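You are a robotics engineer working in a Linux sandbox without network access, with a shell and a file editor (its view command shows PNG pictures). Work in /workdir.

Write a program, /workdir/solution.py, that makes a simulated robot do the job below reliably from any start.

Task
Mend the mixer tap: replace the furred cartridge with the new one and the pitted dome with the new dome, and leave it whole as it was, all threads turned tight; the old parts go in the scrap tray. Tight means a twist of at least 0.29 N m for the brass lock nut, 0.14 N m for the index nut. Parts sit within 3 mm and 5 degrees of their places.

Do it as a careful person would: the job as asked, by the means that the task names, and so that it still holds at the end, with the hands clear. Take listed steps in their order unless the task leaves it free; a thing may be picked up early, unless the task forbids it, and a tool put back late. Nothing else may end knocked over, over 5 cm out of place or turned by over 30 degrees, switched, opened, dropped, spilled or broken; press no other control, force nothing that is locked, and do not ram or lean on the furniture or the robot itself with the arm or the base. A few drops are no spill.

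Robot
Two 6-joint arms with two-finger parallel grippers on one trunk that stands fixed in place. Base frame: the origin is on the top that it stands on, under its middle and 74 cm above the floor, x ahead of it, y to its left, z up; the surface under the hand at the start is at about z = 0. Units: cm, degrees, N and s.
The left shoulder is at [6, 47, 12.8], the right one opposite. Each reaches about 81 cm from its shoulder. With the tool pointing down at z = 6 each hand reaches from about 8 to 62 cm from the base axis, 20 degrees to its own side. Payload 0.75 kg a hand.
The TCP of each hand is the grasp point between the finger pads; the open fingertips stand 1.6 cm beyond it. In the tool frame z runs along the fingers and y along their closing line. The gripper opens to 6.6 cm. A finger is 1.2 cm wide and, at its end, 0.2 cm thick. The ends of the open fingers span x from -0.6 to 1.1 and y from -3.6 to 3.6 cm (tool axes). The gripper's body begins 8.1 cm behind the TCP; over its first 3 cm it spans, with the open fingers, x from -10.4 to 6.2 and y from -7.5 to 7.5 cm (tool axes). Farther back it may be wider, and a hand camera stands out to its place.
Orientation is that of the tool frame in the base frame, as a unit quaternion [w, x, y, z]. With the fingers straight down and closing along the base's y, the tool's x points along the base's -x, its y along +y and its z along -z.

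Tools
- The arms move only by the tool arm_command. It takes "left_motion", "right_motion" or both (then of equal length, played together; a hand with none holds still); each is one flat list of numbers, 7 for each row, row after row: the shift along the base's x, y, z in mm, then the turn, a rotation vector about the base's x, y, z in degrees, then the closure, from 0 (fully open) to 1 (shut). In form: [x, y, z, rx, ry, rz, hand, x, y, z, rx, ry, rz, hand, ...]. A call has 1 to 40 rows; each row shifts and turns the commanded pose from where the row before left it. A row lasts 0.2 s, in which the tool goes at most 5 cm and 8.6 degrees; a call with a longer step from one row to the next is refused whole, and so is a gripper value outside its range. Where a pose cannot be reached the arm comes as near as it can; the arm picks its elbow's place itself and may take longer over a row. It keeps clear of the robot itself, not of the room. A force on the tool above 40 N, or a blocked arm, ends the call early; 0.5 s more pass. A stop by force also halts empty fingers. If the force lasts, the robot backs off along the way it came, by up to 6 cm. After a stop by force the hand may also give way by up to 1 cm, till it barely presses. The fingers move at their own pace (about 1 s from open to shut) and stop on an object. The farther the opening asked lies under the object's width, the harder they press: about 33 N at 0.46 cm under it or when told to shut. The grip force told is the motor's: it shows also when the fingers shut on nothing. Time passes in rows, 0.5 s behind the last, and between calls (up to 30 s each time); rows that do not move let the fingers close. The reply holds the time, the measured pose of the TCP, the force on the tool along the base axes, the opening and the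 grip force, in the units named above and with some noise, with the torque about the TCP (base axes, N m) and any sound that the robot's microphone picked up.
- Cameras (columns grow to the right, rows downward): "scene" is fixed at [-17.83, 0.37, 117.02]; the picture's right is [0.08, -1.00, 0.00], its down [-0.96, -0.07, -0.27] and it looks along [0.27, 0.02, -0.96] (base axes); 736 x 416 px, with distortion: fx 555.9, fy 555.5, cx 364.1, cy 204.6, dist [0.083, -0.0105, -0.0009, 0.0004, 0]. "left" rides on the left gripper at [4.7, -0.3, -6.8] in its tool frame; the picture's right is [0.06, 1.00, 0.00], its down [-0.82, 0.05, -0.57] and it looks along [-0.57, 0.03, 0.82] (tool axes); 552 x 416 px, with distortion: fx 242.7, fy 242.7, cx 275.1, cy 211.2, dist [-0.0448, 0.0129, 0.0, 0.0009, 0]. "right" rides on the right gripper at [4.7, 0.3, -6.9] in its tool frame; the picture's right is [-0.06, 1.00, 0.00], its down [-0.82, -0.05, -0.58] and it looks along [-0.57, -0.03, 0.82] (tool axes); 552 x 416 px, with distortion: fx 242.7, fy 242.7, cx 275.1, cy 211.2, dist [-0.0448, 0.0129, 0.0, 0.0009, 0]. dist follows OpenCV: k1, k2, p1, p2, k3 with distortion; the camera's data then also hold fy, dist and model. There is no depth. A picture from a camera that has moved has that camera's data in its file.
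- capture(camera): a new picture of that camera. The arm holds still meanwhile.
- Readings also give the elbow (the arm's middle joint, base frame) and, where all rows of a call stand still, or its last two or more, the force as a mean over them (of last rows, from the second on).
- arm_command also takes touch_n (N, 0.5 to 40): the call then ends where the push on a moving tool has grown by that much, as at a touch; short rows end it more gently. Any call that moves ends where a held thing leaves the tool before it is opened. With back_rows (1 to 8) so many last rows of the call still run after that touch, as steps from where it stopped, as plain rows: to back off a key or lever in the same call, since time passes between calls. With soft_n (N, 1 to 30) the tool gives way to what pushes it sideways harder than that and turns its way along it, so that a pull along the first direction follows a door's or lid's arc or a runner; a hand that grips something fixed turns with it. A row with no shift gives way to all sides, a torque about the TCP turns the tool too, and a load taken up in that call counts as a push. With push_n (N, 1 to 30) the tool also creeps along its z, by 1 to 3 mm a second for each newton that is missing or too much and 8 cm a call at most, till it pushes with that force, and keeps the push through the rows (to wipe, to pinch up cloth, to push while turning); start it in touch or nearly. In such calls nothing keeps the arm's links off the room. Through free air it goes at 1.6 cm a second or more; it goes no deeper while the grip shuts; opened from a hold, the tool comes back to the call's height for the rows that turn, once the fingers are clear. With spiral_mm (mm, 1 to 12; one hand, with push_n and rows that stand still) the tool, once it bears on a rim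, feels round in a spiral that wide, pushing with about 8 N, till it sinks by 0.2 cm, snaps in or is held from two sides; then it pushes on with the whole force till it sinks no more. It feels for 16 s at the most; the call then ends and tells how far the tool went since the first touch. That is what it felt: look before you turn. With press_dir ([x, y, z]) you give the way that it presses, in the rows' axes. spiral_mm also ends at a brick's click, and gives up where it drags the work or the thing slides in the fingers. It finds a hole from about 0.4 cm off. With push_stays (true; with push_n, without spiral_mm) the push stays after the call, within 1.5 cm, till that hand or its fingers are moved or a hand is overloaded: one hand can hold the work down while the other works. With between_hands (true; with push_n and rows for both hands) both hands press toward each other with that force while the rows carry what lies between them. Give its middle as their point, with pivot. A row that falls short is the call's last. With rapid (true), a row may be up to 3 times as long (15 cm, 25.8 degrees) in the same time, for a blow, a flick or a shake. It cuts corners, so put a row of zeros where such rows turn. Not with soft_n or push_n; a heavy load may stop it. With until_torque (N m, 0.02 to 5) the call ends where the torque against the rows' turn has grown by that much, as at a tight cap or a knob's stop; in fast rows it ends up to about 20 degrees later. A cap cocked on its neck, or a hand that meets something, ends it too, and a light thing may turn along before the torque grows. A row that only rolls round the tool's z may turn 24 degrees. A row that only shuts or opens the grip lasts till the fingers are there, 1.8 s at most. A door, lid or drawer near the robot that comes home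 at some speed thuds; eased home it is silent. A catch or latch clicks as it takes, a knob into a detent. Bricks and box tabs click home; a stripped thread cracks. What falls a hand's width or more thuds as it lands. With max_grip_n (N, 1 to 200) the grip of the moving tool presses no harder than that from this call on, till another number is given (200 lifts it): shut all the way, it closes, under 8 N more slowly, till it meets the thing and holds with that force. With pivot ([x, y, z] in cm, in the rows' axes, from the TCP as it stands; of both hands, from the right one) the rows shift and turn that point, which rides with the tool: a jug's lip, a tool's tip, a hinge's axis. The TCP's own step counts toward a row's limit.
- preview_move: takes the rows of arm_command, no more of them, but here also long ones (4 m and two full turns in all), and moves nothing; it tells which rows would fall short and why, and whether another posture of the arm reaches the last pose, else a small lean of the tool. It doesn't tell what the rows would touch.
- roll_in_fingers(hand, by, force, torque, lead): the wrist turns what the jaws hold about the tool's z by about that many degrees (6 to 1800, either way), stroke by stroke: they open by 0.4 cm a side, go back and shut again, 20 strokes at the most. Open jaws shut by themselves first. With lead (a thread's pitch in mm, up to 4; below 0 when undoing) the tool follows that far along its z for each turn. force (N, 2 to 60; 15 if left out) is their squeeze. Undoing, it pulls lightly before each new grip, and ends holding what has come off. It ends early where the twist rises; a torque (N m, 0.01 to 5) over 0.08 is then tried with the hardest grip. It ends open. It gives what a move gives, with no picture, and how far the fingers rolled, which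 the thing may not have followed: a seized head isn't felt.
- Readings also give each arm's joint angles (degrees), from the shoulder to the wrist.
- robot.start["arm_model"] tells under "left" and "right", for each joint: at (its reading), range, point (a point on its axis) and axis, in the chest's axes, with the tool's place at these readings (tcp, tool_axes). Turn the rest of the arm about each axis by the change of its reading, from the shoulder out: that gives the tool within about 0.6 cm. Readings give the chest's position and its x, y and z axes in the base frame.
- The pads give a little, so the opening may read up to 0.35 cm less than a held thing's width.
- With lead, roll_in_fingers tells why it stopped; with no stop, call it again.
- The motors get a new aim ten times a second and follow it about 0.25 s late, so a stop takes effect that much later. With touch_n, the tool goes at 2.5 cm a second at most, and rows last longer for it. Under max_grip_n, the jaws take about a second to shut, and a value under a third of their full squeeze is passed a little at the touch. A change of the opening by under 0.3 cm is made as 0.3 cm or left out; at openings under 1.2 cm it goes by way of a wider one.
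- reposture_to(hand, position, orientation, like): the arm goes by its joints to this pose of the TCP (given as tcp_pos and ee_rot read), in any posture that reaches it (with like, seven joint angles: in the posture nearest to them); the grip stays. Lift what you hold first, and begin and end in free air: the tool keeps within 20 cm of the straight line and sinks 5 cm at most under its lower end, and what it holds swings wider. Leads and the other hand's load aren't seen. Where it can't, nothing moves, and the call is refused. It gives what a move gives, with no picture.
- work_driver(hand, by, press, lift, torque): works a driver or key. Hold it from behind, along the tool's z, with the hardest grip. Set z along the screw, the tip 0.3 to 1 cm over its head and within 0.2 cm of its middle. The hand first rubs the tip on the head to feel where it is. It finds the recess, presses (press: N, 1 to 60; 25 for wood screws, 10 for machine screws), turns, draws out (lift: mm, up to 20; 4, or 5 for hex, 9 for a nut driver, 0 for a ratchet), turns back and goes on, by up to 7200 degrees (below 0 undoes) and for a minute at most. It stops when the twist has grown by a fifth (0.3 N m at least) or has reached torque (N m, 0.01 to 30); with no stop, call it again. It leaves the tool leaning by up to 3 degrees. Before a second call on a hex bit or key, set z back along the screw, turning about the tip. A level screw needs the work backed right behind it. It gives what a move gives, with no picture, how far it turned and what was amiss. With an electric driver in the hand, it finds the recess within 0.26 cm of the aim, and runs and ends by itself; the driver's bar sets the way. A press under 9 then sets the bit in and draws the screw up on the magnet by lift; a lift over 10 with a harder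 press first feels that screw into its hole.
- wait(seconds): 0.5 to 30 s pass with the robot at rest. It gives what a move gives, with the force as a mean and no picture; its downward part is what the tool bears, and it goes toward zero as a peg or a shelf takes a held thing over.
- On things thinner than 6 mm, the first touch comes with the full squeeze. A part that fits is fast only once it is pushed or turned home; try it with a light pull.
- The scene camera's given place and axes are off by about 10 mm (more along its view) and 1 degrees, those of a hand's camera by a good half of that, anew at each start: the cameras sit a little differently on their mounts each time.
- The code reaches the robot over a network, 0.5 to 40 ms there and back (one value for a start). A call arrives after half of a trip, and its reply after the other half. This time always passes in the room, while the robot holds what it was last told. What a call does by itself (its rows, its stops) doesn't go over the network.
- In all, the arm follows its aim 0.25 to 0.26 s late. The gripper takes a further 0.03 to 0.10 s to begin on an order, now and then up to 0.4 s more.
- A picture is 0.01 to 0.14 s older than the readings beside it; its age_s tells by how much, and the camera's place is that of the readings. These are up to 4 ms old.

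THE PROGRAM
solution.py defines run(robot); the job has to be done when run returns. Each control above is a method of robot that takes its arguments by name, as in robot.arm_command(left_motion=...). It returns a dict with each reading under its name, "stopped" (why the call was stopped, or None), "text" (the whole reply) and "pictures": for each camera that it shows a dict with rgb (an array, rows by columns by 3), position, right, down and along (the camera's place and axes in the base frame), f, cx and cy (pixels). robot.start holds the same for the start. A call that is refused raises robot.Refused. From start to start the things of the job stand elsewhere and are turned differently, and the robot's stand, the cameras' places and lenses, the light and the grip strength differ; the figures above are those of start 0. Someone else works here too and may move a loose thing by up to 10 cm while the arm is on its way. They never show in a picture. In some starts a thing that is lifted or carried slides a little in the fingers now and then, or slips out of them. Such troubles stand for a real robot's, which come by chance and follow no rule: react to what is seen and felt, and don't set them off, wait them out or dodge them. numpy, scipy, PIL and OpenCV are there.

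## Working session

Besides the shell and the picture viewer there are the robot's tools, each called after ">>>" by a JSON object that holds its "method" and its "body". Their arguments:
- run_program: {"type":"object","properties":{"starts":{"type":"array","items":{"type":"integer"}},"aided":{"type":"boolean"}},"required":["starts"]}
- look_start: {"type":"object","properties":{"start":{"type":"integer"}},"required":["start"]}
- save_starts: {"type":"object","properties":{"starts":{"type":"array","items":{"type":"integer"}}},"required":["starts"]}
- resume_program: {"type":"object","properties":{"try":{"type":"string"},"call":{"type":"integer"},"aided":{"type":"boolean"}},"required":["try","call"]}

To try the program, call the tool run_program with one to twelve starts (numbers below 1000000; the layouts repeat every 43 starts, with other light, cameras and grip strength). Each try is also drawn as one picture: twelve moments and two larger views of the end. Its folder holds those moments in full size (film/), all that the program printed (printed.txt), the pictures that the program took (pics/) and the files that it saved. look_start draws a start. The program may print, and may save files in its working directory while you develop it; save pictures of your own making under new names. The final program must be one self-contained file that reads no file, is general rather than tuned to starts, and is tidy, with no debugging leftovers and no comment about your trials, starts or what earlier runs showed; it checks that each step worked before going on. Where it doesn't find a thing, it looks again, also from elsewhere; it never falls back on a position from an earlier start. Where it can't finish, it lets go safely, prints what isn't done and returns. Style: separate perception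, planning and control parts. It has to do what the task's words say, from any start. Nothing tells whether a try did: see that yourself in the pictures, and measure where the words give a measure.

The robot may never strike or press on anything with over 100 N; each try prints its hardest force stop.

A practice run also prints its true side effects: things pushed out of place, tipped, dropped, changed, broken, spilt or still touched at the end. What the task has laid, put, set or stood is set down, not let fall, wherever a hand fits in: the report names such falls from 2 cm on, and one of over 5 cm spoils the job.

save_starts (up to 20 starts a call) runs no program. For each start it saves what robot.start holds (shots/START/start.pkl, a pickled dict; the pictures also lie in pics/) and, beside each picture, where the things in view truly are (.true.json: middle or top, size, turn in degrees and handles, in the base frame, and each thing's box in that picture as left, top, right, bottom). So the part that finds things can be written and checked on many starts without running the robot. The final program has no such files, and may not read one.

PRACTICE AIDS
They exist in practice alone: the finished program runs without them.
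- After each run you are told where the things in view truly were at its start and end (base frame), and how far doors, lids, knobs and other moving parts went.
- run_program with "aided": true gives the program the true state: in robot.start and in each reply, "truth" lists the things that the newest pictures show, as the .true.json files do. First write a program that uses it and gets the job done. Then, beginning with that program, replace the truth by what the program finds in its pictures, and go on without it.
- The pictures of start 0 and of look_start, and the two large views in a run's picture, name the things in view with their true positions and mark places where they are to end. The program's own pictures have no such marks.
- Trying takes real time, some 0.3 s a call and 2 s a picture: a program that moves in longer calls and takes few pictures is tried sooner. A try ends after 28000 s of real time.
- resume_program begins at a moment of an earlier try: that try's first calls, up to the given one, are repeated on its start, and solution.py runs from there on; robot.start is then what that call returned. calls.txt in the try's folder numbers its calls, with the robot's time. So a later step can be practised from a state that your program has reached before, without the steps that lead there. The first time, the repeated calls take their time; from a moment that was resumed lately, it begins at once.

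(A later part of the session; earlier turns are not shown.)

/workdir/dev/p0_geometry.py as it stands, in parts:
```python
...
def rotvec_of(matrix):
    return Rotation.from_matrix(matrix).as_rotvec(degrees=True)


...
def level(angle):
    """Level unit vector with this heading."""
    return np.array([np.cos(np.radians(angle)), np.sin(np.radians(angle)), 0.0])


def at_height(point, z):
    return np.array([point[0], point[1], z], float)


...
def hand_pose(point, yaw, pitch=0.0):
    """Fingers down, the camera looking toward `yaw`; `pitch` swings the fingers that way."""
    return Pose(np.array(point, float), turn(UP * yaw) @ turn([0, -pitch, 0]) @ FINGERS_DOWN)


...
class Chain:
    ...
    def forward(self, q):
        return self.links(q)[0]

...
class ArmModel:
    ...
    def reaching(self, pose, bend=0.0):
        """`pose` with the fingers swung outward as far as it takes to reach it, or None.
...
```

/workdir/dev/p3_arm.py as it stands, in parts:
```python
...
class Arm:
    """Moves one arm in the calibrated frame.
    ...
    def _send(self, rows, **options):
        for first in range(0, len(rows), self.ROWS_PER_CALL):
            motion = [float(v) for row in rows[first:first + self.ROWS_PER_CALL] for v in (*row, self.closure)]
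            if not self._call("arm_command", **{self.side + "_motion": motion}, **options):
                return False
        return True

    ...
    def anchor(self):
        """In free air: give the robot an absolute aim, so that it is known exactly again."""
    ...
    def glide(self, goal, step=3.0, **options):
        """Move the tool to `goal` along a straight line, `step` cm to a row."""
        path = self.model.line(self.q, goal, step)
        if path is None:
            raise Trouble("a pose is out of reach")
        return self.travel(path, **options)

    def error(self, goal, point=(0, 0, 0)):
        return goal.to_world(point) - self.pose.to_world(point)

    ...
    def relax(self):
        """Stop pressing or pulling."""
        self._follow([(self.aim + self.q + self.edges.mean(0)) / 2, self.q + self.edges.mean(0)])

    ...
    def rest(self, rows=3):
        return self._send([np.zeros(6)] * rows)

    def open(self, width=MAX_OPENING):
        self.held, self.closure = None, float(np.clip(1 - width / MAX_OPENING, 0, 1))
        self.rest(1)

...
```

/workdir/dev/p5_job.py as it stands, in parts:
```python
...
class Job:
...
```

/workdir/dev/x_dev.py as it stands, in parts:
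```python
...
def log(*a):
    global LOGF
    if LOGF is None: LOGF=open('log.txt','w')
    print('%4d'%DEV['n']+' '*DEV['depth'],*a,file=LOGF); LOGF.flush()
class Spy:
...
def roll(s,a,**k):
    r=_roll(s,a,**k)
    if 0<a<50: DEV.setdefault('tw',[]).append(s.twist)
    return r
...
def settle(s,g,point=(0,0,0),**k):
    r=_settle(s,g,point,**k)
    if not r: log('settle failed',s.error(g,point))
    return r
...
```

```bash
cd /workdir/dev; cat ../runs/047*/log.txt | cut -c1-200; grep -h "fit_tap" ../runs/046_start108/log.txt | tail -1
```

```text
   2 ==== R 50.4
   4 anchor     [ 55.81 -55.89  24.87] q [ -10.04   38.43   27.47   -0.18  114.34 -117.1 ] lag [-0.03 -1.4  -1.08 -0.    0.58 -0.03] F [14.2 -3.   4.7]
   5 glide 24.85 [ 55.67 -55.87  24.75] q [ -10.05   37.22   29.95   -0.18  113.02 -117.1 ] lag [-0.02 -2.37  0.82  0.3  -0.66 -0.03] F [14.9 -2.6  6. ]
   6   rest     [ 55.66 -55.87  24.75] q [ -10.05   37.16   30.05   -0.18  112.96 -117.1 ] lag [-0.02 -2.32  0.72  0.3  -0.6  -0.03] F [15.9 -3.   5.7]
   7   rest     [ 55.66 -55.87  24.75] q [ -10.05   37.16   30.05   -0.18  112.96 -117.1 ] lag [-0.02 -2.32  0.72  0.3  -0.6  -0.03] F [15.1 -2.9  5.9]
   8   rest     [ 55.66 -55.87  24.75] q [ -10.05   37.16   30.05   -0.18  112.96 -117.1 ] lag [-0.02 -2.32  0.72  0.3  -0.6  -0.03] F [15.9 -3.   5.5]
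   9   rest     [ 55.66 -55.87  24.75] q [ -10.05   37.16   30.05   -0.18  112.96 -117.1 ] lag [-0.02 -2.32  0.72  0.3  -0.6  -0.03] F [15.9 -2.9  6.6]
  10 glide 21.85 [ 55.63 -55.71  21.88] q [ -10.03   32.6    43.93    0.23  103.32 -117.  ] lag [ 0.28 -2.08  0.43  0.01 -0.35  0.3 ] F [13.3 -2.5  5.2]
  11   rest     [ 55.62 -55.7   21.84] q [ -10.02   32.44   44.28    0.23  103.05 -117.  ] lag [ 0.27 -1.92  0.08  0.01 -0.08  0.3 ] F [13.5 -3.9  5. ]
  12   rest     [ 55.62 -55.7   21.84] q [ -10.02   32.44   44.28    0.23  103.05 -117.  ] lag [ 0.27 -1.92  0.08  0.01 -0.08  0.3 ] F [13.7 -2.9  5.6]
  13   rest     [ 55.62 -55.7   21.84] q [ -10.02   32.44   44.28    0.23  103.05 -117.  ] lag [ 0.27 -1.92  0.08  0.01 -0.08  0.3 ] F [14.  -2.6  4.2]
  14   rest     [ 55.62 -55.7   21.84] q [ -10.05   32.44   44.28    0.32  103.05 -117.  ] lag [ 0.3  -1.92  0.08 -0.08 -0.08  0.3 ] F [14.2 -2.8  5.4]
  15 glide 22.45 [ 55.53 -55.84  22.67] q [ -10.04   32.94   41.78   -0.18  105.05 -117.  ] lag [ 0.29 -0.27 -1.32  0.05  0.13  0.3 ] F [-13.    1.7  -5.8]
  16   rest     [ 55.53 -55.85  22.68] q [ -10.05   32.95   41.74   -0.18  105.07 -117.  ] lag [ 0.3  -0.28 -1.29  0.06  0.11  0.3 ] F [-14.1   2.4  -6.8]
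  17   rest     [ 55.53 -55.85  22.68] q [ -10.05   32.95   41.74   -0.18  105.07 -117.  ] lag [ 0.3  -0.28 -1.29  0.06  0.11  0.3 ] F [-12.9   0.9  -6.2]
  18   rest     [ 55.53 -55.85  22.68] q [ -10.05   32.95   41.74   -0.18  105.07 -117.  ] lag [ 0.3  -0.28 -1.29  0.06  0.11  0.3 ] F [-13.3   1.6  -6.2]
  19   rest     [ 55.53 -55.85  22.68] q [ -10.05   32.95   41.74   -0.18  105.07 -117.  ] lag [ 0.3  -0.28 -1.29  0.06  0.11  0.3 ] F [-11.9   2.2  -5.9]
  20 glide 21.85 [ 55.59 -55.87  21.79] q [ -10.06   32.62   44.07   -0.18  103.26 -117.  ] lag [ 0.31 -2.    0.15  0.26 -0.16  0.3 ] F [14.8 -3.3  4. ]
  21   rest     [ 55.6  -55.87  21.8 ] q [ -10.06   32.56   44.15   -0.18  103.16 -117.  ] lag [ 0.31 -1.95  0.08  0.26 -0.06  0.3 ] F [14.3 -2.9  5. ]
  22   rest     [ 55.6  -55.87  21.8 ] q [ -10.06   32.56   44.15   -0.18  103.16 -117.  ] lag [ 0.31 -1.95  0.08  0.26 -0.06  0.3 ] F [14.  -2.   4.7]
  23   rest     [ 55.6  -55.87  21.8 ] q [ -10.06   32.56   44.15   -0.18  103.16 -117.  ] lag [ 0.31 -1.95  0.08  0.26 -0.06  0.3 ] F [14.7 -2.7  5.2]
  24   rest     [ 55.6  -55.87  21.8 ] q [ -10.06   32.56   44.15   -0.18  103.16 -117.  ] lag [ 0.31 -1.95  0.08  0.26 -0.06  0.3 ] F [14.  -3.   4.7]
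  25 glide 21.35 [ 55.63 -55.81  21.3 ] q [  -9.98   32.35   45.48   -0.19  102.11 -116.8 ] lag [ 0.23 -2.04  0.15  0.4  -0.09  0.1 ] F [15.8 -3.2  4.8]
  26   rest     [ 55.63 -55.79  21.29] q [  -9.96   32.34   45.52   -0.18  102.1  -116.8 ] lag [ 0.21 -2.03  0.11  0.39 -0.08  0.1 ] F [10.3 -2.8  3.5]
  27   rest     [ 55.63 -55.79  21.29] q [  -9.96   32.34   45.52   -0.18  102.1  -116.8 ] lag [ 0.21 -2.03  0.11  0.39 -0.08  0.1 ] F [10.3 -2.5  3.4]
  28   rest     [ 55.63 -55.79  21.29] q [  -9.96   32.34   45.52   -0.18  102.1  -116.8 ] lag [ 0.21 -2.03  0.11  0.39 -0.08  0.1 ] F [11.2 -1.7  3. ]
  29   rest     [ 55.63 -55.79  21.29] q [  -9.96   32.34   45.52   -0.18  102.1  -116.8 ] lag [ 0.21 -2.03  0.11  0.39 -0.08  0.1 ] F [11.7 -1.8  2.8]
  30 glide 21.85 [ 55.63 -55.61  21.75] q [  -9.92   32.64   44.1     0.23  103.27 -117.4 ] lag [ 0.17 -0.27 -1.64  0.11  0.36 -0.05] F [-9.9  2.2 -4.8]
  31   rest     [ 55.63 -55.61  21.75] q [  -9.92   32.64   44.1     0.23  103.27 -117.4 ] lag [ 0.17 -0.27 -1.64  0.11  0.36 -0.05] F [-8.9  1.3 -4.9]
  32   rest     [ 55.63 -55.61  21.75] q [  -9.92   32.64   44.1     0.23  103.27 -117.4 ] lag [ 0.17 -0.27 -1.64  0.11  0.36 -0.05] F [-9.3  1.2 -4.6]
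  33   rest     [ 55.63 -55.61  21.75] q [  -9.92   32.64   44.1     0.23  103.27 -117.4 ] lag [ 0.17 -0.27 -1.64  0.11  0.36 -0.05] F [-8.4  1.9 -4.4]
  34   rest     [ 55.63 -55.61  21.75] q [  -9.92   32.64   44.1     0.23  103.27 -117.4 ] lag [ 0.17 -0.27 -1.64  0.11  0.36 -0.05] F [-9.3  3.  -4. ]
  35 roll 235   [ 55.83 -55.6   21.85] q [ -9.97  33.    43.29   0.51 103.39 117.1 ] lag [ 0.22 -0.63 -0.83 -0.17  0.24  0.45] F [-1.   0.7  0. ]
  36   rest     [ 55.83 -55.6   21.85] q [ -9.97  33.    43.29   0.51 103.39 117.2 ] lag [ 0.22 -0.63 -0.83 -0.17  0.24  0.35] F [-3.8 -0.7 -1.8]
  37   rest     [ 55.83 -55.6   21.85] q [ -9.97  33.    43.29   0.51 103.39 117.2 ] lag [ 0.22 -0.63 -0.83 -0.17  0.24  0.35] F [-4.9  0.7 -2.4]
  38 roll -235  [ 55.93 -55.66  21.6 ] q [  -9.95   33.35   43.18    0.32  103.31 -116.7 ] lag [ 0.2  -0.98 -0.71  0.02  0.32 -0.75] F [ 5.7 -0.5  2.9]
  39   rest     [ 55.93 -55.66  21.6 ] q [  -9.95   33.35   43.18    0.32  103.31 -117.3 ] lag [ 0.2  -0.98 -0.71  0.02  0.32 -0.15] F [ 4.7 -0.3  2.6]
  40   rest     [ 55.93 -55.66  21.6 ] q [  -9.95   33.35   43.18    0.32  103.31 -117.3 ] lag [ 0.2  -0.98 -0.71  0.02  0.32 -0.15] F [ 5.7 -1.3  2. ]
  41 roll 235   [ 55.84 -55.61  21.55] q [ -9.95  33.4   43.2    0.42 103.6  116.7 ] lag [ 0.2  -1.03 -0.73 -0.08  0.03  0.85] F [ 0.9 -0.1 -0.5]
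  42   rest     [ 55.86 -55.61  21.55] q [ -9.95  33.39  43.21   0.42 103.52 117.2 ] lag [ 0.2  -1.02 -0.75 -0.08  0.11  0.35] F [ 4.3 -0.9  1.4]
  43   rest     [ 55.86 -55.61  21.55] q [ -9.95  33.39  43.21   0.42 103.52 117.2 ] lag [ 0.2  -1.02 -0.75 -0.08  0.11  0.35] F [ 3.3 -0.1  0.9]
  44 roll -235  [ 55.96 -55.65  21.52] q [  -9.94   33.38   43.28    0.32  103.18 -116.6 ] lag [ 0.18 -1.01 -0.81  0.02  0.45 -0.85] F [ 4.5 -1.4  1.8]
  45   rest     [ 55.87 -55.65  21.51] q [  -9.95   33.4    43.26    0.32  103.46 -117.3 ] lag [ 0.2  -1.03 -0.8   0.02  0.17 -0.15] F [-0.3 -0.6 -1.6]
  46   rest     [ 55.87 -55.65  21.51] q [  -9.95   33.4    43.26    0.32  103.46 -117.3 ] lag [ 0.2  -1.03 -0.8   0.02  0.17 -0.15] F [-0.1  0.2 -0.3]
  47 nudge 0.2  [ 56.23 -55.69  21.5 ] q [  -9.93   33.35   43.38    0.33  102.31 -117.4 ] lag [ 0.18 -0.98 -0.92  0.01  0.44 -0.05] F [10.6 -1.9  4.3]
  48   rest     [ 56.24 -55.69  21.5 ] q [  -9.93   33.35   43.37    0.33  102.3  -117.4 ] lag [ 0.18 -0.98 -0.91  0.01  0.45 -0.05] F [10.3 -2.5  4.2]
  49   rest     [ 56.24 -55.69  21.5 ] q [  -9.93   33.35   43.37    0.33  102.3  -117.4 ] lag [ 0.18 -0.98 -0.91  0.01  0.45 -0.05] F [ 9.5 -2.   3.6]
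  50 nudge -0.2 [ 56.02 -55.67  21.43] q [  -9.94   33.35   43.5     0.32  102.83 -117.4 ] lag [ 0.19 -0.98 -1.04  0.02  0.32 -0.05] F [ 1.1  0.4 -0.8]
  51   rest     [ 56.02 -55.67  21.43] q [  -9.94   33.38   43.47    0.32  102.88 -117.4 ] lag [ 0.19 -1.01 -1.    0.02  0.28 -0.05] F [ 4.6 -0.6  0.8]
  52   rest     [ 56.02 -55.67  21.43] q [  -9.94   33.38   43.47    0.32  102.88 -117.4 ] lag [ 0.19 -1.01 -1.    0.02  0.28 -0.05] F [ 4.2 -0.6  0.5]
  53 nudge 0.2  [ 56.21 -55.7   21.46] q [  -9.94   33.36   43.43    0.32  102.35 -117.4 ] lag [ 0.19 -0.99 -0.97  0.02  0.22 -0.05] F [ 4.4 -0.8  0.9]
  54   rest     [ 56.25 -55.71  21.44] q [  -9.94   33.36   43.47    0.32  102.19 -117.4 ] lag [ 0.19 -0.99 -1.01  0.02  0.37 -0.05] F [ 5.3 -1.2  2.4]
  55   rest     [ 56.25 -55.71  21.44] q [  -9.94   33.36   43.47    0.32  102.19 -117.4 ] lag [ 0.19 -0.99 -1.01  0.02  0.37 -0.05] F [ 6.8 -1.9  1.9]
  56 nudge -0.2 [ 56.03 -55.69  21.32] q [  -9.96   33.38   43.68    0.31  102.69 -117.4 ] lag [ 0.21 -1.01 -1.22  0.03  0.39 -0.05] F [-1.5  0.6 -2.2]
  57   rest     [ 56.01 -55.69  21.32] q [  -9.97   33.39   43.66    0.31  102.77 -117.4 ] lag [ 0.21 -1.02 -1.2   0.03  0.31 -0.05] F [-0.3  0.2 -1.2]
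  58   rest     [ 56.01 -55.69  21.32] q [  -9.97   33.39   43.66    0.31  102.77 -117.4 ] lag [ 0.21 -1.02 -1.2   0.03  0.31 -0.05] F [-0.9 -0.1 -1.7]
  58 ==== R 48
  60 anchor     [ 53.04 -55.26  25.35] q [  -9.9    27.41   45.87   -0.1   106.86 -116.9 ] lag [-0.04 -1.2  -0.48 -0.01  0.26 -0.03] F [ 7.  -0.8  2.9]
  61 glide 24.85 [ 53.31 -55.32  24.5 ] q [  -9.92   27.4    47.57   -0.11  105.06 -116.9 ] lag [-0.38 -0.48 -0.76  0.22  0.47 -0.55] F [ 4.  -0.6  3.3]
  62   rest     [ 53.32 -55.32  24.48] q [  -9.91   27.42   47.57   -0.11  105.05 -116.9 ] lag [-0.39 -0.5  -0.76  0.22  0.48 -0.55] F [ 5.2 -0.4  3.7]
  63   rest     [ 53.32 -55.32  24.48] q [  -9.91   27.42   47.57   -0.11  105.05 -116.9 ] lag [-0.39 -0.5  -0.76  0.22  0.48 -0.55] F [4.1 0.2 3.3]
  64   rest     [ 53.32 -55.32  24.48] q [  -9.91   27.42   47.57   -0.11  105.05 -116.9 ] lag [-0.39 -0.5  -0.76  0.22  0.48 -0.55] F [ 5.1 -0.3  4.3]
  65   rest     [ 53.32 -55.32  24.48] q [  -9.91   27.42   47.57   -0.11  105.05 -116.9 ] lag [-0.39 -0.5  -0.76  0.22  0.48 -0.55] F [ 4.5 -0.1  3.6]
  66 glide 21.85 [ 53.24 -55.36  21.87] q [  -9.98   25.66   55.56   -0.09   98.82 -117.1 ] lag [-0.35 -1.8  -0.39  0.25  0.16 -0.45] F [12.9 -3.1  4. ]
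  67   rest     [ 53.23 -55.36  21.86] q [  -9.98   25.61   55.65   -0.09   98.75 -117.1 ] lag [-0.35 -1.75 -0.49  0.25  0.23 -0.45] F [11.8 -1.6  4. ]
  68   rest     [ 53.23 -55.36  21.86] q [  -9.98   25.61   55.65   -0.09   98.75 -117.1 ] lag [-0.35 -1.75 -0.49  0.25  0.23 -0.45] F [12.2 -1.4  3.7]
  69   rest     [ 53.23 -55.36  21.86] q [  -9.98   25.61   55.65   -0.09   98.75 -117.1 ] lag [-0.35 -1.75 -0.49  0.25  0.23 -0.45] F [12.3 -1.8  4. ]
  70   rest     [ 53.23 -55.36  21.86] q [  -9.98   25.61   55.65   -0.09   98.75 -117.1 ] lag [-0.35 -1.75 -0.49  0.25  0.23 -0.45] F [12.1 -1.8  4. ]
  71 glide 22.45 [ 53.22 -55.34  22.44] q [  -9.97   25.82   54.19   -0.09   99.98 -117.1 ] lag [-0.36 -0.42 -1.23  0.32  0.17 -0.45] F [-11.3   2.3  -4.8]
  72   rest     [ 53.21 -55.34  22.45] q [  -9.97   25.83   54.16   -0.09  100.05 -117.1 ] lag [-0.36 -0.43 -1.2   0.32  0.11 -0.45] F [-10.8   2.2  -5.3]
  73   rest     [ 53.21 -55.34  22.45] q [  -9.97   25.83   54.16   -0.09  100.05 -117.1 ] lag [-0.36 -0.43 -1.2   0.32  0.11 -0.45] F [-11.6   1.8  -4.8]
  74   rest     [ 53.21 -55.34  22.45] q [  -9.97   25.83   54.16   -0.09  100.05 -117.1 ] lag [-0.36 -0.43 -1.2   0.32  0.11 -0.45] F [-11.4   2.2  -4.6]
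  75   rest     [ 53.21 -55.34  22.45] q [  -9.97   25.83   54.16   -0.09  100.05 -117.1 ] lag [-0.36 -0.43 -1.2   0.32  0.11 -0.45] F [-11.5   2.1  -4.9]
  76 glide 21.85 [ 53.26 -55.33  21.86] q [ -10.1    25.65   55.58    0.3    98.75 -117.3 ] lag [-0.23 -1.8  -0.37 -0.01  0.16 -0.25] F [11.7 -2.2  3.7]
  77   rest     [ 53.25 -55.33  21.86] q [ -10.11   25.62   55.64    0.3    98.73 -117.3 ] lag [-0.22 -1.77 -0.43 -0.01  0.19 -0.25] F [13.  -1.3  4.4]
  78   rest     [ 53.25 -55.33  21.86] q [ -10.11   25.62   55.64    0.3    98.73 -117.3 ] lag [-0.22 -1.77 -0.43 -0.01  0.19 -0.25] F [11.6 -1.6  4.3]
  79   rest     [ 53.25 -55.33  21.86] q [ -10.11   25.62   55.64    0.3    98.73 -117.3 ] lag [-0.22 -1.77 -0.43 -0.01  0.19 -0.25] F [12.7 -2.8  4.1]
  80   rest     [ 53.25 -55.33  21.86] q [ -10.11   25.62   55.64    0.3    98.73 -117.3 ] lag [-0.22 -1.77 -0.43 -0.01  0.19 -0.25] F [12.6 -2.1  3.9]
  81 glide 21.35 [ 53.23 -55.46  21.33] q [ -10.1    25.49   56.87   -0.1    97.68 -117.3 ] lag [ 0.35 -1.84 -0.36 -0.02  0.13  0.6 ] F [12.  -3.1  3.6]
  82   rest     [ 53.23 -55.47  21.33] q [ -10.11   25.49   56.87   -0.1    97.68 -117.3 ] lag [ 0.36 -1.84 -0.36 -0.02  0.14  0.6 ] F [11.8 -2.8  2.4]
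  83   rest     [ 53.23 -55.47  21.33] q [ -10.11   25.49   56.87   -0.1    97.68 -117.3 ] lag [ 0.36 -1.84 -0.36 -0.02  0.14  0.6 ] F [12.  -2.6  3.7]
  84   rest     [ 53.23 -55.47  21.33] q [ -10.11   25.49   56.87   -0.1    97.68 -117.3 ] lag [ 0.36 -1.84 -0.36 -0.02  0.14  0.6 ] F [11.5 -2.7  5. ]
  85   rest     [ 53.23 -55.47  21.33] q [ -10.11   25.47   56.9    -0.1    97.66 -117.3 ] lag [ 0.36 -1.82 -0.39 -0.02  0.16  0.6 ] F [11.4 -3.   3.7]
  86 glide 21.85 [ 53.18 -55.34  21.75] q [  -9.97   25.48   56.08   -0.09   98.5  -117.  ] lag [ 0.29 -0.29 -1.64  0.17  0.38  0.48] F [-11.2   0.8  -4.5]
  87   rest     [ 53.17 -55.34  21.75] q [  -9.98   25.47   56.1    -0.09   98.51 -117.  ] lag [ 0.29 -0.28 -1.65  0.17  0.36  0.48] F [-10.6   1.6  -3.9]
  88   rest     [ 53.17 -55.34  21.75] q [  -9.98   25.47   56.1    -0.09   98.51 -117.  ] lag [ 0.29 -0.28 -1.65  0.17  0.36  0.48] F [-9.9  2.  -4.7]
  89   rest     [ 53.17 -55.34  21.75] q [  -9.98   25.47   56.1    -0.09   98.51 -117.  ] lag [ 0.29 -0.28 -1.65  0.17  0.36  0.48] F [-11.4   1.2  -4.2]
  90   rest     [ 53.17 -55.34  21.75] q [  -9.98   25.47   56.1    -0.09   98.51 -117.  ] lag [ 0.29 -0.28 -1.65  0.17  0.36  0.48] F [-11.1   1.8  -4. ]
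  91 roll 235   [ 53.29 -55.23  21.9 ] q [ -9.93  25.72  55.4    0.19  98.89 117.6 ] lag [ 0.25 -0.53 -0.95 -0.11 -0.01  0.88] F [-3.9 -0.4 -1.6]
  92   rest     [ 53.34 -55.28  21.9 ] q [ -9.94  25.71  55.41   0.08  98.7  118.2 ] lag [ 0.26 -0.52 -0.97 -0.    0.17  0.28] F [ 0.9 -0.7  0.6]
  93   rest     [ 53.34 -55.28  21.9 ] q [ -9.94  25.71  55.41   0.08  98.7  118.2 ] lag [ 0.26 -0.52 -0.97 -0.    0.17  0.28] F [ 1.2 -0.7  1.3]
  94 roll -235  [ 53.45 -55.29  21.98] q [  -9.9    25.88   54.98    0.     98.79 -115.7 ] lag [ 0.22 -0.69 -0.54  0.08  0.08 -0.82] F [0.8 0.6 1.1]
  95   rest     [ 53.46 -55.27  21.98] q [  -9.91   25.89   54.98    0.1    98.79 -116.  ] lag [ 0.23 -0.7  -0.53 -0.02  0.09 -0.52] F [-0.2 -0.5  0. ]
  96   rest     [ 53.46 -55.27  21.98] q [  -9.91   25.89   54.98    0.1    98.79 -116.  ] lag [ 0.23 -0.7  -0.53 -0.02  0.09 -0.52] F [-0.3 -0.7  0.2]
  97 roll 235   [ 53.39 -55.21  21.98] q [ -9.9   25.93  54.9    0.2   99.09 118.  ] lag [ 0.22 -0.74 -0.46 -0.12 -0.21  0.48] F [-1.1  0.2 -0.3]
  98   rest     [ 53.45 -55.24  22.  ] q [ -9.92  25.91  54.9    0.19  98.89 118.1 ] lag [ 0.23 -0.72 -0.45 -0.11 -0.02  0.38] F [-3.7 -0.1 -0.4]
  99   rest     [ 53.45 -55.24  22.  ] q [ -9.92  25.91  54.9    0.19  98.89 118.1 ] lag [ 0.23 -0.72 -0.45 -0.11 -0.02  0.38] F [-2.8  0.7 -0.8]
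 100 roll -235  [ 53.52 -55.32  21.94] q [  -9.91   26.01   54.85   -0.01   98.75 -115.6 ] lag [ 0.23 -0.82 -0.41  0.08  0.13 -0.92] F [ 1.8 -0.3  1.5]
 101   rest     [ 53.52 -55.34  21.94] q [  -9.9    26.01   54.85   -0.1    98.74 -116.  ] lag [ 0.22 -0.82 -0.4   0.18  0.13 -0.52] F [ 0.8 -1.8  2.2]
 102   rest     [ 53.52 -55.34  21.94] q [  -9.9    26.01   54.85   -0.1    98.74 -116.  ] lag [ 0.22 -0.82 -0.4   0.18  0.13 -0.52] F [ 1.  -0.2  1.3]
 103 nudge 0.2  [ 53.52 -55.34  21.94] q [  -9.9    26.01   54.85   -0.1    98.74 -116.3 ] lag [ 0.22 -0.82 -0.4   0.18 -0.43 -0.22] F [-9.   0.9 -4. ]
 104   rest     [ 53.52 -55.34  21.94] q [  -9.9    26.01   54.85   -0.1    98.74 -116.3 ] lag [ 0.22 -0.82 -0.4   0.18 -0.43 -0.22] F [-10.2   1.5  -4.5]
 105   rest     [ 53.52 -55.34  21.94] q [  -9.9    26.01   54.85   -0.1    98.74 -116.3 ] lag [ 0.22 -0.82 -0.4   0.18 -0.43 -0.22] F [-9.3  1.7 -4.7]
 106 nudge -0.2 [ 53.23 -55.26  21.91] q [  -9.87   26.05   54.85   -0.09   99.62 -116.3 ] lag [ 0.19 -0.86 -0.4   0.17  0.   -0.22] F [-1.7  0.1 -0.8]
 107   rest     [ 53.23 -55.26  21.91] q [  -9.87   26.05   54.85   -0.09   99.62 -116.3 ] lag [ 0.19 -0.86 -0.4   0.17  0.   -0.22] F [-2.   0.   0.1]
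 108   rest     [ 53.23 -55.26  21.91] q [  -9.87   26.05   54.85   -0.09   99.62 -116.3 ] lag [ 0.19 -0.86 -0.4   0.17  0.   -0.22] F [-1.8  0.6 -0.5]
 109 nudge 0.2  [ 53.47 -55.3   21.81] q [  -9.87   26.06   55.02   -0.09   98.79 -116.3 ] lag [ 0.19 -0.87 -0.58  0.17  0.   -0.22] F [ 3.4 -1.7  0.9]
 110   rest     [ 53.47 -55.3   21.81] q [  -9.87   26.06   55.02   -0.09   98.79 -116.3 ] lag [ 0.19 -0.87 -0.58  0.17  0.   -0.22] F [ 3.3 -0.9  1.4]
 111   rest     [ 53.47 -55.3   21.81] q [  -9.87   26.06   55.02   -0.09   98.79 -116.3 ] lag [ 0.19 -0.87 -0.58  0.17  0.   -0.22] F [ 4.1 -0.2  1.9]
 112 nudge -0.2 [ 53.35 -55.29  21.82] q [  -9.88   26.06   54.99   -0.09   99.16 -116.3 ] lag [ 0.2  -0.87 -0.55  0.17  0.3  -0.22] F [1.5 0.4 0.6]
 113   rest     [ 53.34 -55.29  21.82] q [  -9.88   26.06   55.01   -0.09   99.17 -116.3 ] lag [ 0.2  -0.87 -0.56  0.17  0.28 -0.22] F [1.3 0.3 1.5]
 114   rest     [ 53.34 -55.29  21.82] q [  -9.88   26.06   55.01   -0.09   99.17 -116.3 ] lag [ 0.2  -0.87 -0.56  0.17  0.28 -0.22] F [ 1.9 -0.4 -0.1]
  68   fit_tap [., ., .] index nut 19.70 0.80 3 -> None [3, 3, 3, 3, 3, 3, 3, 4, 4, 4] q 31 [ 0.03 -0.27  0.31  0.25 -0.62  1.5   0.2  -0.03 -0.09  0.01  0.37  0.17] [23.98  0.04  0.13]
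```

```bash
cd /workdir/dev; cat > x_exp.py <<'EOF'

VAR=dict(fine=0,rest=0)
def _follow(self, aims, **options):
    rows, q, pose = [], self.aim, self.chain.forward(self.aim)
    for n,aim in enumerate(aims):
        end = self.chain.forward(aim)
        parts = int(max(np.linalg.norm(end.p - pose.p) / 4.5, np.linalg.norm(rotvec_of(end.R @ pose.R.T)) / 8.2)) + 1
        if VAR['fine'] and len(aims)<=3: parts=max(parts,min(6,int(np.abs(aim-q)[1:5].max()/VAR['fine'])+1))
        for k in range(1, parts + 1):
            step = self.chain.forward(q + (aim - q) * k / parts)
            rows.append(np.r_[(step.p - pose.p) * 10, rotvec_of(step.R @ pose.R.T)])
            pose = step
        q = aim
    self.aim = np.array(q)
    return self._send(rows+[np.zeros(6)]*VAR['rest'], **options)
Arm._follow=_follow
def run(robot):
    job=Job(Spy(robot)); h=job.right; h.anchor(); h.open(3.4); rng=np.random.default_rng(0)
    R,z=50.4,21.85
    P=lambda z,yaw=-10+117: hand_pose(at_height(h.chain.shoulder+level(-10)*R,z),yaw)
    for v in((0,0),(0,2),(0.35,0),(0.35,2)):
        VAR.update(fine=v[0],rest=v[1]); out=[]
        h.glide(h.model.reaching(P(25.5),26)); h.anchor(); h.glide(P(z),1.0); h.settle(P(z))
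        for k in range(10):
            h.roll(235,step=20); h.relax(); h.roll(-235); n=DEV['n']; g=P(z+rng.uniform(-.15,.15))
            ok=h.settle(g,within=0.06); e=h.error(g); h.rest(2); e2=h.error(g); out.append((DEV['n']-n-1,np.linalg.norm(e[:2]),np.linalg.norm(e2[:2]),abs(e2[2])))
        out=np.array(out); log('VAR',v,'calls',out[:,0],'xy',out[:,1].mean().round(3),'after',out[:,2].mean().round(3),out[:,2].max().round(2),'z',out[:,3].mean().round(2),out[:,3].max().round(2),h.edges[:,1:5].ravel())
EOF
cat p0_geometry.py p1_see.py p2_plan.py p3_arm.py p4_hand.py p5_job.py x_dev.py x_exp.py > ../solution.py
```

```text
(no output)
```

>>> {"method": "run_program", "body": {"starts": [108,105,100,103], "aided": true}}

```text
start 108: the program ran to its end; ended at 570 s after 359 calls; force stops 0; side effects: none; picture: runs/048_start108/film.png
truly, at the start (base frame, cm): new cartridge middle [32.4, -8.4, 5.0], turned -62.0 degrees; new dome middle [13.4, -5.6, 2.2], turned -158.0 degrees; tap lever middle [22.3, 3.0, 19.0], turned -150.0 degrees; index nut middle [24.0, 0.0, 20.5], turned -150.0 degrees; pitted dome middle [24.0, 0.0, 15.1], turned -150.0 degrees; mixer scrap top [18.9, -21.9, 0.4], turned -103.0 degrees; scrap tray middle [18.9, -21.9, 1.3], turned -103.0 degrees; tap leaflet middle [46.0, 27.5, 13.3], turned -83.0 degrees; large float middle [5.0, -24.0, 1.3], turned -79.0 degrees
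truly, at the end (base frame, cm): new cartridge middle [32.4, -8.4, 5.0], turned -62.0 degrees; new dome middle [13.4, -5.6, 2.2], turned -158.0 degrees; tap lever middle [22.3, 3.0, 19.0], turned -150.0 degrees; index nut middle [24.0, 0.0, 20.5], turned -150.0 degrees; pitted dome middle [24.0, 0.0, 15.1], turned -150.0 degrees; mixer scrap top [18.9, -21.9, 0.4], turned -103.0 degrees; easing oil cap middle [66.0, -58.0, 15.2], turned -103.0 degrees; easing oil can middle [66.0, -58.0, 8.0], turned -103.0 degrees; tap grease lid middle [64.0, -45.0, 4.2], turned -86.0 degrees; tap grease tub middle [64.0, -45.0, 2.4], turned -86.0 degrees; tap leaflet middle [46.0, 27.5, 13.3], turned -83.0 degrees

start 105: the program ran to its end; ended at 585 s after 358 calls; force stops 0; side effects: none; picture: runs/048_start105/film.png
truly, at the start (base frame, cm): new cartridge middle [9.6, -11.4, 5.0], turned 46.0 degrees; new dome middle [14.4, -0.7, 2.2], turned 162.0 degrees; tap lever middle [22.3, 3.0, 19.0], turned -150.0 degrees; index nut middle [24.0, 0.0, 20.5], turned -150.0 degrees; pitted dome middle [24.0, 0.0, 15.1], turned -150.0 degrees; mixer scrap top [20.6, -29.3, 0.4], turned 29.0 degrees; tap leaflet middle [42.1, 39.7, 13.3], turned -76.0 degrees; scrap tray middle [20.6, -29.3, 1.3], turned 29.0 degrees; large float middle [5.0, -24.0, 1.3], turned -79.0 degrees
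truly, at the end (base frame, cm): new cartridge middle [9.6, -11.4, 5.0], turned 46.0 degrees; new dome middle [14.4, -0.7, 2.2], turned 162.0 degrees; tap lever middle [22.3, 3.0, 19.0], turned -150.0 degrees; index nut middle [24.0, 0.0, 20.5], turned -150.0 degrees; pitted dome middle [24.0, 0.0, 15.1], turned -150.0 degrees; mixer scrap top [20.6, -29.3, 0.4], turned 29.0 degrees; easing oil cap middle [66.0, -58.0, 15.2], turned -103.0 degrees; easing oil can middle [66.0, -58.0, 8.0], turned -103.0 degrees; tap grease lid middle [64.0, -45.0, 4.2], turned -86.0 degrees; tap grease tub middle [64.0, -45.0, 2.4], turned -86.0 degrees; tap leaflet middle [42.1, 39.7, 13.3], turned -76.0 degrees

start 100: the program ran to its end; ended at 544 s after 349 calls; force stops 0; side effects: none; picture: runs/048_start100/film.png
truly, at the start (base frame, cm): new cartridge middle [14.6, -12.4, 5.0], turned -102.0 degrees; new dome middle [12.6, 8.3, 2.2], turned -101.0 degrees; tap lever middle [22.3, 3.0, 19.0], turned -150.0 degrees; index nut middle [24.0, 0.0, 20.5], turned -150.0 degrees; pitted dome middle [24.0, 0.0, 15.1], turned -150.0 degrees; mixer scrap top [30.5, -32.7, 0.4], turned -111.0 degrees; scrap tray middle [30.5, -32.7, 1.3], turned -111.0 degrees; tap leaflet middle [48.5, 27.0, 13.3], turned -89.0 degrees; large float middle [5.0, -24.0, 1.3], turned -79.0 degrees
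truly, at the end (base frame, cm): new cartridge middle [14.6, -12.4, 5.0], turned -102.0 degrees; new dome middle [12.6, 8.3, 2.2], turned -101.0 degrees; tap lever middle [22.3, 3.0, 19.0], turned -150.0 degrees; index nut middle [24.0, 0.0, 20.5], turned -150.0 degrees; pitted dome middle [24.0, 0.0, 15.1], turned -150.0 degrees; mixer scrap top [30.5, -32.7, 0.4], turned -111.0 degrees; easing oil cap middle [66.0, -58.0, 15.2], turned -103.0 degrees; easing oil can middle [66.0, -58.0, 8.0], turned -103.0 degrees; tap grease lid middle [64.0, -45.0, 4.2], turned -86.0 degrees; tap grease tub middle [64.0, -45.0, 2.4], turned -86.0 degrees; tap leaflet middle [48.5, 27.0, 13.3], turned -89.0 degrees; scrap tray middle [30.5, -32.7, 1.3], turned -111.0 degrees

start 103: the program ran to its end; ended at 516 s after 321 calls; force stops 0; side effects: none; picture: runs/048_start103/film.png
truly, at the start (base frame, cm): new cartridge middle [9.0, -14.7, 5.0], turned 160.0 degrees; new dome middle [39.2, 4.0, 2.2], turned -30.0 degrees; tap lever middle [22.3, 3.0, 19.0], turned -150.0 degrees; index nut middle [24.0, 0.0, 20.5], turned -150.0 degrees; pitted dome middle [24.0, 0.0, 15.1], turned -150.0 degrees; mixer scrap top [22.6, -31.4, 0.4], turned -107.0 degrees; scrap tray middle [22.6, -31.4, 1.3], turned -107.0 degrees; tap leaflet middle [54.7, 31.4, 13.3], turned -92.0 degrees; large float middle [5.0, -24.0, 1.3], turned -79.0 degrees
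truly, at the end (base frame, cm): new cartridge middle [9.0, -14.7, 5.0], turned 160.0 degrees; new dome middle [39.2, 4.0, 2.2], turned -30.0 degrees; tap lever middle [22.3, 3.0, 19.0], turned -150.0 degrees; index nut middle [24.0, 0.0, 20.5], turned -150.0 degrees; pitted dome middle [24.0, 0.0, 15.1], turned -150.0 degrees; mixer scrap top [22.6, -31.4, 0.4], turned -107.0 degrees; easing oil cap middle [66.0, -58.0, 15.2], turned -103.0 degrees; easing oil can middle [66.0, -58.0, 8.0], turned -103.0 degrees; tap grease lid middle [64.0, -45.0, 4.2], turned -86.0 degrees; tap grease tub middle [64.0, -45.0, 2.4], turned -86.0 degrees; tap leaflet middle [54.7, 31.4, 13.3], turned -92.0 degrees
```

```bash
cd /workdir/dev; ./G 4 'VAR|TEXT'
```

```text
== 048_start100
  93 VAR (0, 0) calls [5. 1. 8. 8. 2. 1. 1. 8. 3. 3.] xy 0.067 after 0.072 0.17 z 0.13 0.27 [-1.94 -1.12 -0.17  0.22 -0.33 -0.62  0.4   0.08]
 170 VAR (0, 2) calls [1. 1. 1. 8. 1. 4. 0. 0. 8. 2.] xy 0.054 after 0.079 0.22 z 0.11 0.24 [-2.03 -0.82  0.1   0.02 -0.5  -0.53  0.2  -0.12]
 267 VAR (0.35, 0) calls [0. 6. 4. 1. 6. 8. 8. 1. 4. 8.] xy 0.051 after 0.068 0.17 z 0.13 0.26 [-2.04 -0.53  0.    0.25 -0.32 -0.52  0.46  0.23]
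 349 VAR (0.35, 2) calls [3. 3. 1. 4. 6. 8. 2. 0. 3. 6.] xy 0.044 after 0.043 0.07 z 0.1 0.22 [-1.76 -0.98  0.34 -0.25 -0.35 -0.49  0.44  0.22]
== 048_start103
  76 VAR (0, 0) calls [1. 8. 3. 0. 3. 8. 6. 1. 0. 1.] xy 0.05 after 0.072 0.15 z 0.13 0.35 [-1.83 -1.42 -0.14  0.01 -0.45 -0.3   0.34  0.35]
 153 VAR (0, 2) calls [1. 4. 2. 5. 5. 3. 1. 1. 0. 4.] xy 0.029 after 0.033 0.07 z 0.09 0.23 [-1.73 -1.37  0.04  0.39 -0.29 -0.56  0.15  0.23]
 230 VAR (0.35, 0) calls [8. 7. 2. 0. 6. 2. 1. 3. 4. 1.] xy 0.048 after 0.057 0.1 z 0.12 0.24 [-1.7  -1.56 -0.29  0.06 -0.06  0.32  0.21  0.06]
 321 VAR (0.35, 2) calls [1. 4. 5. 3. 7. 8. 6. 0. 5. 1.] xy 0.049 after 0.056 0.15 z 0.1 0.19 [-1.83 -1.17  0.08 -0.36 -0.44 -0.36  0.25  0.28]
== 048_start105
  94 VAR (0, 0) calls [5. 0. 1. 7. 8. 6. 3. 8. 1. 2.] xy 0.05 after 0.055 0.15 z 0.11 0.2 [-2.   -1.45 -0.1   0.43 -0.54  0.07  0.25  0.49]
 187 VAR (0, 2) calls [3. 8. 1. 8. 3. 2. 7. 8. 8. 2.] xy 0.043 after 0.044 0.07 z 0.12 0.28 [-1.84 -0.71  0.01 -0.16 -0.66 -0.05  0.1   0.09]
 259 VAR (0.35, 0) calls [1. 0. 3. 8. 1. 1. 4. 2. 2. 4.] xy 0.055 after 0.053 0.16 z 0.11 0.24 [-1.59 -1.44 -0.16  0.44 -0.5   0.04  0.17  0.43]
 358 VAR (0.35, 2) calls [1. 3. 1. 6. 3. 8. 8. 8. 4. 8.] xy 0.043 after 0.043 0.08 z 0.16 0.33 [-1.71 -0.95 -0.18  0.25 -0.29 -0.33  0.07  0.32]
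== 048_start108
  86 VAR (0, 0) calls [2. 1. 4. 6. 2. 4. 2. 8. 1. 3.] xy 0.065 after 0.064 0.27 z 0.13 0.23 [-1.93 -1.37  0.06 -0.24 -0.71  0.47  0.16  0.21]
 165 VAR (0, 2) calls [2. 6. 1. 7. 1. 2. 8. 3. 2. 3.] xy 0.043 after 0.042 0.1 z 0.15 0.24 [-1.94 -0.52  0.17  0.13 -0.68 -0.07  0.45 -0.12]
 247 VAR (0.35, 0) calls [2. 7. 4. 8. 2. 1. 3. 2. 1. 1.] xy 0.042 after 0.065 0.13 z 0.1 0.21 [-2.15 -0.52 -0.08 -0.31 -0.86  0.21  0.1   0.16]
 359 VAR (0.35, 2) calls [8. 5. 6. 8. 1. 8. 8. 5. 8. 4.] xy 0.069 after 0.068 0.13 z 0.1 0.26 [-1.65 -0.89  0.06 -0.42 -0.69 -0.06 -0.02  0.01]
```

```bash
cd /workdir/dev; awk '$1>=94 && $1<=128' ../runs/046_start105/steps.txt | cut -c1-200; grep -h "settle failed" ../runs/046*/log.txt | wc -l; grep -c "settle failed" ../runs/046*/log.txt | sed 's/.*runs.//' | tr '\n' ' '; for r in ../runs/03[0-9]* ../runs/04[0-6]*; do grep -A4 "find_leaning" $r/log.txt | awk -v r=$(basename $r) '/find_leaning/{t=$0} /see_on_tap/{n=$3" "$4} /30.00 ->.*F \[/{print r,n,substr(t,index(t,"tilt"),8),substr($0,index($0,"30.00"))}'; done | grep nut | head -40
```

```text
94 r fetch/detach/grip_on_tap/close [24.18  0.25 21.62] j6 120 F [5.1 9.6 1.2] tw 0.07 w 2.26 lag [-0.22 -1.58 -0.82  0.05  0.87  0.13]
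95 r fetch/detach/unscrew/lean [24.19  0.34 21.61] j6 120 F [-11.5 -30.3 -22.7] tw 0.19 w 2.26 lag [-0.06 -1.47 -3.17  0.05 -0.89  0.17]
96 r detach/unscrew/roll/roll [24.12  0.41 21.62] j6 74 F [-4.  -9.3 -3.5] tw -0.05 w 2.26 lag [-0.13 -1.75 -2.67 -0.04 -1.21 -0.83]
97 r detach/unscrew/roll/roll [24.12  0.42 21.61] j6 27 F [0.2 1.5 0.9] tw -0.09 w 2.22 lag [-0.09 -1.58 -2.99 -0.16 -0.91 -0.33]
98 r detach/unscrew/roll/roll [24.11  0.44 21.63] j6 -20 F [-12.4 -29.  -21.8] tw -0.10 w 2.22 lag [-0.18 -1.78 -2.59  0.04 -1.2  -0.43]
99 r detach/unscrew/roll/roll [24.09  0.43 21.62] j6 -67 F [-2.7 -4.4 -2. ] tw -0.10 w 2.22 lag [-0.32 -1.75 -2.66  0.36 -1.19 -0.83]
100 r detach/unscrew/roll/roll [24.08  0.41 21.62] j6 -114 F [ 0.5  1.4 -0.6] tw -0.12 w 2.22 lag [-0.25 -1.53 -3.06  0.15 -0.91 -0.73]
101 r fetch/detach/unscrew/press [24.08  0.42 21.63] j6 -114 F [ -9.  -23.1 -19.5] tw -0.09 w 2.22 lag [-0.25 -1.12 -4.36  0.15 -0.02 -0.23]
102 r unscrew/_grip_again/release/relax [24.09  0.4  21.63] j6 -115 F [-2.9 -9.4 -8.4] tw 0.08 w 2.22 lag [ 0.01 -0.86 -2.35 -0.03  0.03  0.26]
103 r _grip_again/release/open/rest [24.11  0.7  21.95] j6 -115 F [-2.1 -6.3 -4. ] tw 0.06 w 3.44 lag [-0.13 -0.88 -1.66  0.06  0.43  0.26]
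104 r unscrew/_grip_again/roll/roll [24.12  0.81 22.19] j6 120 F [ 0.5 -0.1 -0.3] tw 0.04 w 3.44 lag [-0.15 -0.9  -1.16  0.05  0.44  0.63]
105 r settle/settle/glide/travel [24.13  0.53 21.57] j6 120 F [ 5.2 12.7  5.2] tw 0.03 w 3.44 lag [-0.37 -1.93 -0.47 -0.04  0.4   0.21]
106 r settle/settle/nudge/travel [24.06  0.24 21.55] j6 120 F [-0.3  1.9 -1.6] tw 0.09 w 3.44 lag [-0.37 -1.93 -0.51 -0.15  0.15  0.21]
107 r settle/settle/nudge/travel [24.1   0.29 21.53] j6 120 F [ 5.1 11.   3.1] tw 0.02 w 3.44 lag [-0.39 -1.92 -0.57 -0.06  0.15  0.21]
108 r settle/settle/nudge/travel [24.11  0.34 21.64] j6 120 F [ 5.3 14.   4.7] tw 0.07 w 3.44 lag [-0.39 -1.79 -0.59 -0.06  0.22  0.21]
109 r unscrew/_grip_again/shut_on/close [24.12  0.34 21.64] j6 120 F [ 4.3 12.5  3.9] tw 0.05 w 2.26 lag [-0.38 -1.36 -1.32 -0.05  0.88  0.21]
110 r fetch/detach/unscrew/lean [24.13  0.38 21.65] j6 120 F [ -9.1 -23.6 -20. ] tw 0.01 w 2.26 lag [ 0.02 -0.98 -4.02 -0.17 -0.55  0.01]
111 r detach/unscrew/roll/roll [24.15  0.39 21.63] j6 81 F [-2.6 -6.7 -0.4] tw 0.13 w 2.26 lag [-0.04 -1.53 -3.08  0.05 -1.34 -8.19]
112 r detach/unscrew/roll/roll [24.15  0.41 21.66] j6 36 F [-4.5 -9.2 -2.3] tw -0.12 w 2.26 lag [ 0.34 -0.53  0.99 -0.92 -0.79 -1.2 ]
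113 r detach/unscrew/roll/roll [24.14  0.42 21.63] j6 -11 F [-5.2 -6.2 -0.8] tw -0.16 w 2.26 lag [ 0.4  -1.9   3.35 -1.14 -2.76 -1.3 ]
114 r detach/unscrew/roll/roll [24.15  0.42 21.62] j6 -58 F [-3.4 -7.7  0. ] tw -0.04 w 2.26 lag [ 0.33 -3.52  6.22 -0.93 -5.08 -1.3 ]
115 r detach/unscrew/roll/roll [24.14  0.44 21.62] j6 -106 F [ -4.3 -11.6  -3.5] tw -0.07 w 2.26 lag [-0.14 -4.22  7.48  0.29 -6.01 -1.2 ]
116 r fetch/detach/unscrew/press [24.14  0.46 21.62] j6 -106 F [ -4.1 -10.2  -4.5] tw -0.09 w 2.29 lag [-0.14 -4.71  7.77  0.28 -6.25 -0.7 ]
117 r unscrew/_grip_again/release/relax [24.12  0.39 21.58] j6 -106 F [ -5.6 -12.8 -12.9] tw 0.10 w 2.33 lag [  0.01  -8.89  12.55  -0.07 -10.02   0.12]
118 r _grip_again/release/open/rest [24.26  0.6  22.32] j6 -106 F [ 0.5  1.4 -3.4] tw 0.12 w 3.40 lag [-0.09 -9.   14.5   0.43 -9.99  0.02]
119 r unscrew/_grip_again/roll/roll [24.46  0.57 22.78] j6 119 F [-0.1 -0.1 -1.6] tw 0.06 w 3.40 lag [-0.   -0.27 -1.13  0.73  0.4   0.68]
120 r settle/settle/glide/travel [24.25  0.14 22.79] j6 120 F [ 5.7 12.3  5.5] tw 0.08 w 3.40 lag [-0.52 -0.94 -0.15  1.   -0.01  0.01]
121 r settle/settle/glide/travel [24.15  0.27 21.8 ] j6 120 F [-0.3  0.7  2.2] tw -0.05 w 3.40 lag [-0.58  1.28 -1.33  1.04  0.82 -0.45]
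122 r settle/settle/nudge/travel [24.17  0.34 21.39] j6 120 F [-3.9 -7.3 -2.6] tw -0.06 w 3.40 lag [-0.58  0.8  -1.33  1.1   0.37 -0.45]
123 r settle/settle/glide/travel [24.25  0.88 22.99] j6 120 F [-2.9 -5.9 -3.3] tw -0.06 w 3.40 lag [-0.63  1.15 -2.29  1.13  0.48 -0.76]
124 r settle/settle/glide/travel [23.99  0.42 21.7 ] j6 120 F [0.6 0.9 2.1] tw -0.07 w 3.40 lag [-0.67  0.97 -0.74  0.9   0.31 -0.56]
125 r settle/settle/nudge/travel [24.34  0.24 21.54] j6 120 F [0.4 1.3 2.3] tw 0.04 w 3.40 lag [-0.69  0.92 -0.96  0.68  0.32 -0.56]
126 r settle/settle/glide/travel [24.31  0.77 24.  ] j6 120 F [1.4 4.2 0. ] tw -0.05 w 3.40 lag [-0.7  -0.35 -1.32  1.23  0.68 -0.56]
127 r settle/settle/glide/travel [24.1   0.39 21.74] j6 120 F [-0.2 -0.9  1.1] tw -0.00 w 3.40 lag [-0.7   0.87 -0.64  1.13  0.28  0.13]
128 r unscrew/_grip_again/shut_on/close [24.07  0.38 21.72] j6 120 F [-0.4  0.1  0.8] tw 0.03 w 2.29 lag [-0.65  0.82 -0.59  0.95  0.15  0.03]
41
046_start100/log.txt:3 046_start101/log.txt:3 046_start102/log.txt:2 046_start103/log.txt:4 046_start104/log.txt:1 046_start105/log.txt:3 046_start106/log.txt:3 046_start107/log.txt:2 046_start108/log.txt:6 046_start109/log.txt:9 046_start110/log.txt:3 046_start111/log.txt:2 043_start7 index nut tilt 5 d 30.00 -> -0.38 p [23.8  -0.04 23.8 ] F [-1.8 -2.6 -4.9]
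046_start108 index nut tilt 15  30.00 -> 1.29 p [23.99  0.01 21.71] F [ -3.4  -5.2 -35.6]grep: ../runs/030_start12/log.txt: No such file or directory
grep: ../runs/031_start12/log.txt: No such file or directory
grep: ../runs/032_start12/log.txt: No such file or directory
```

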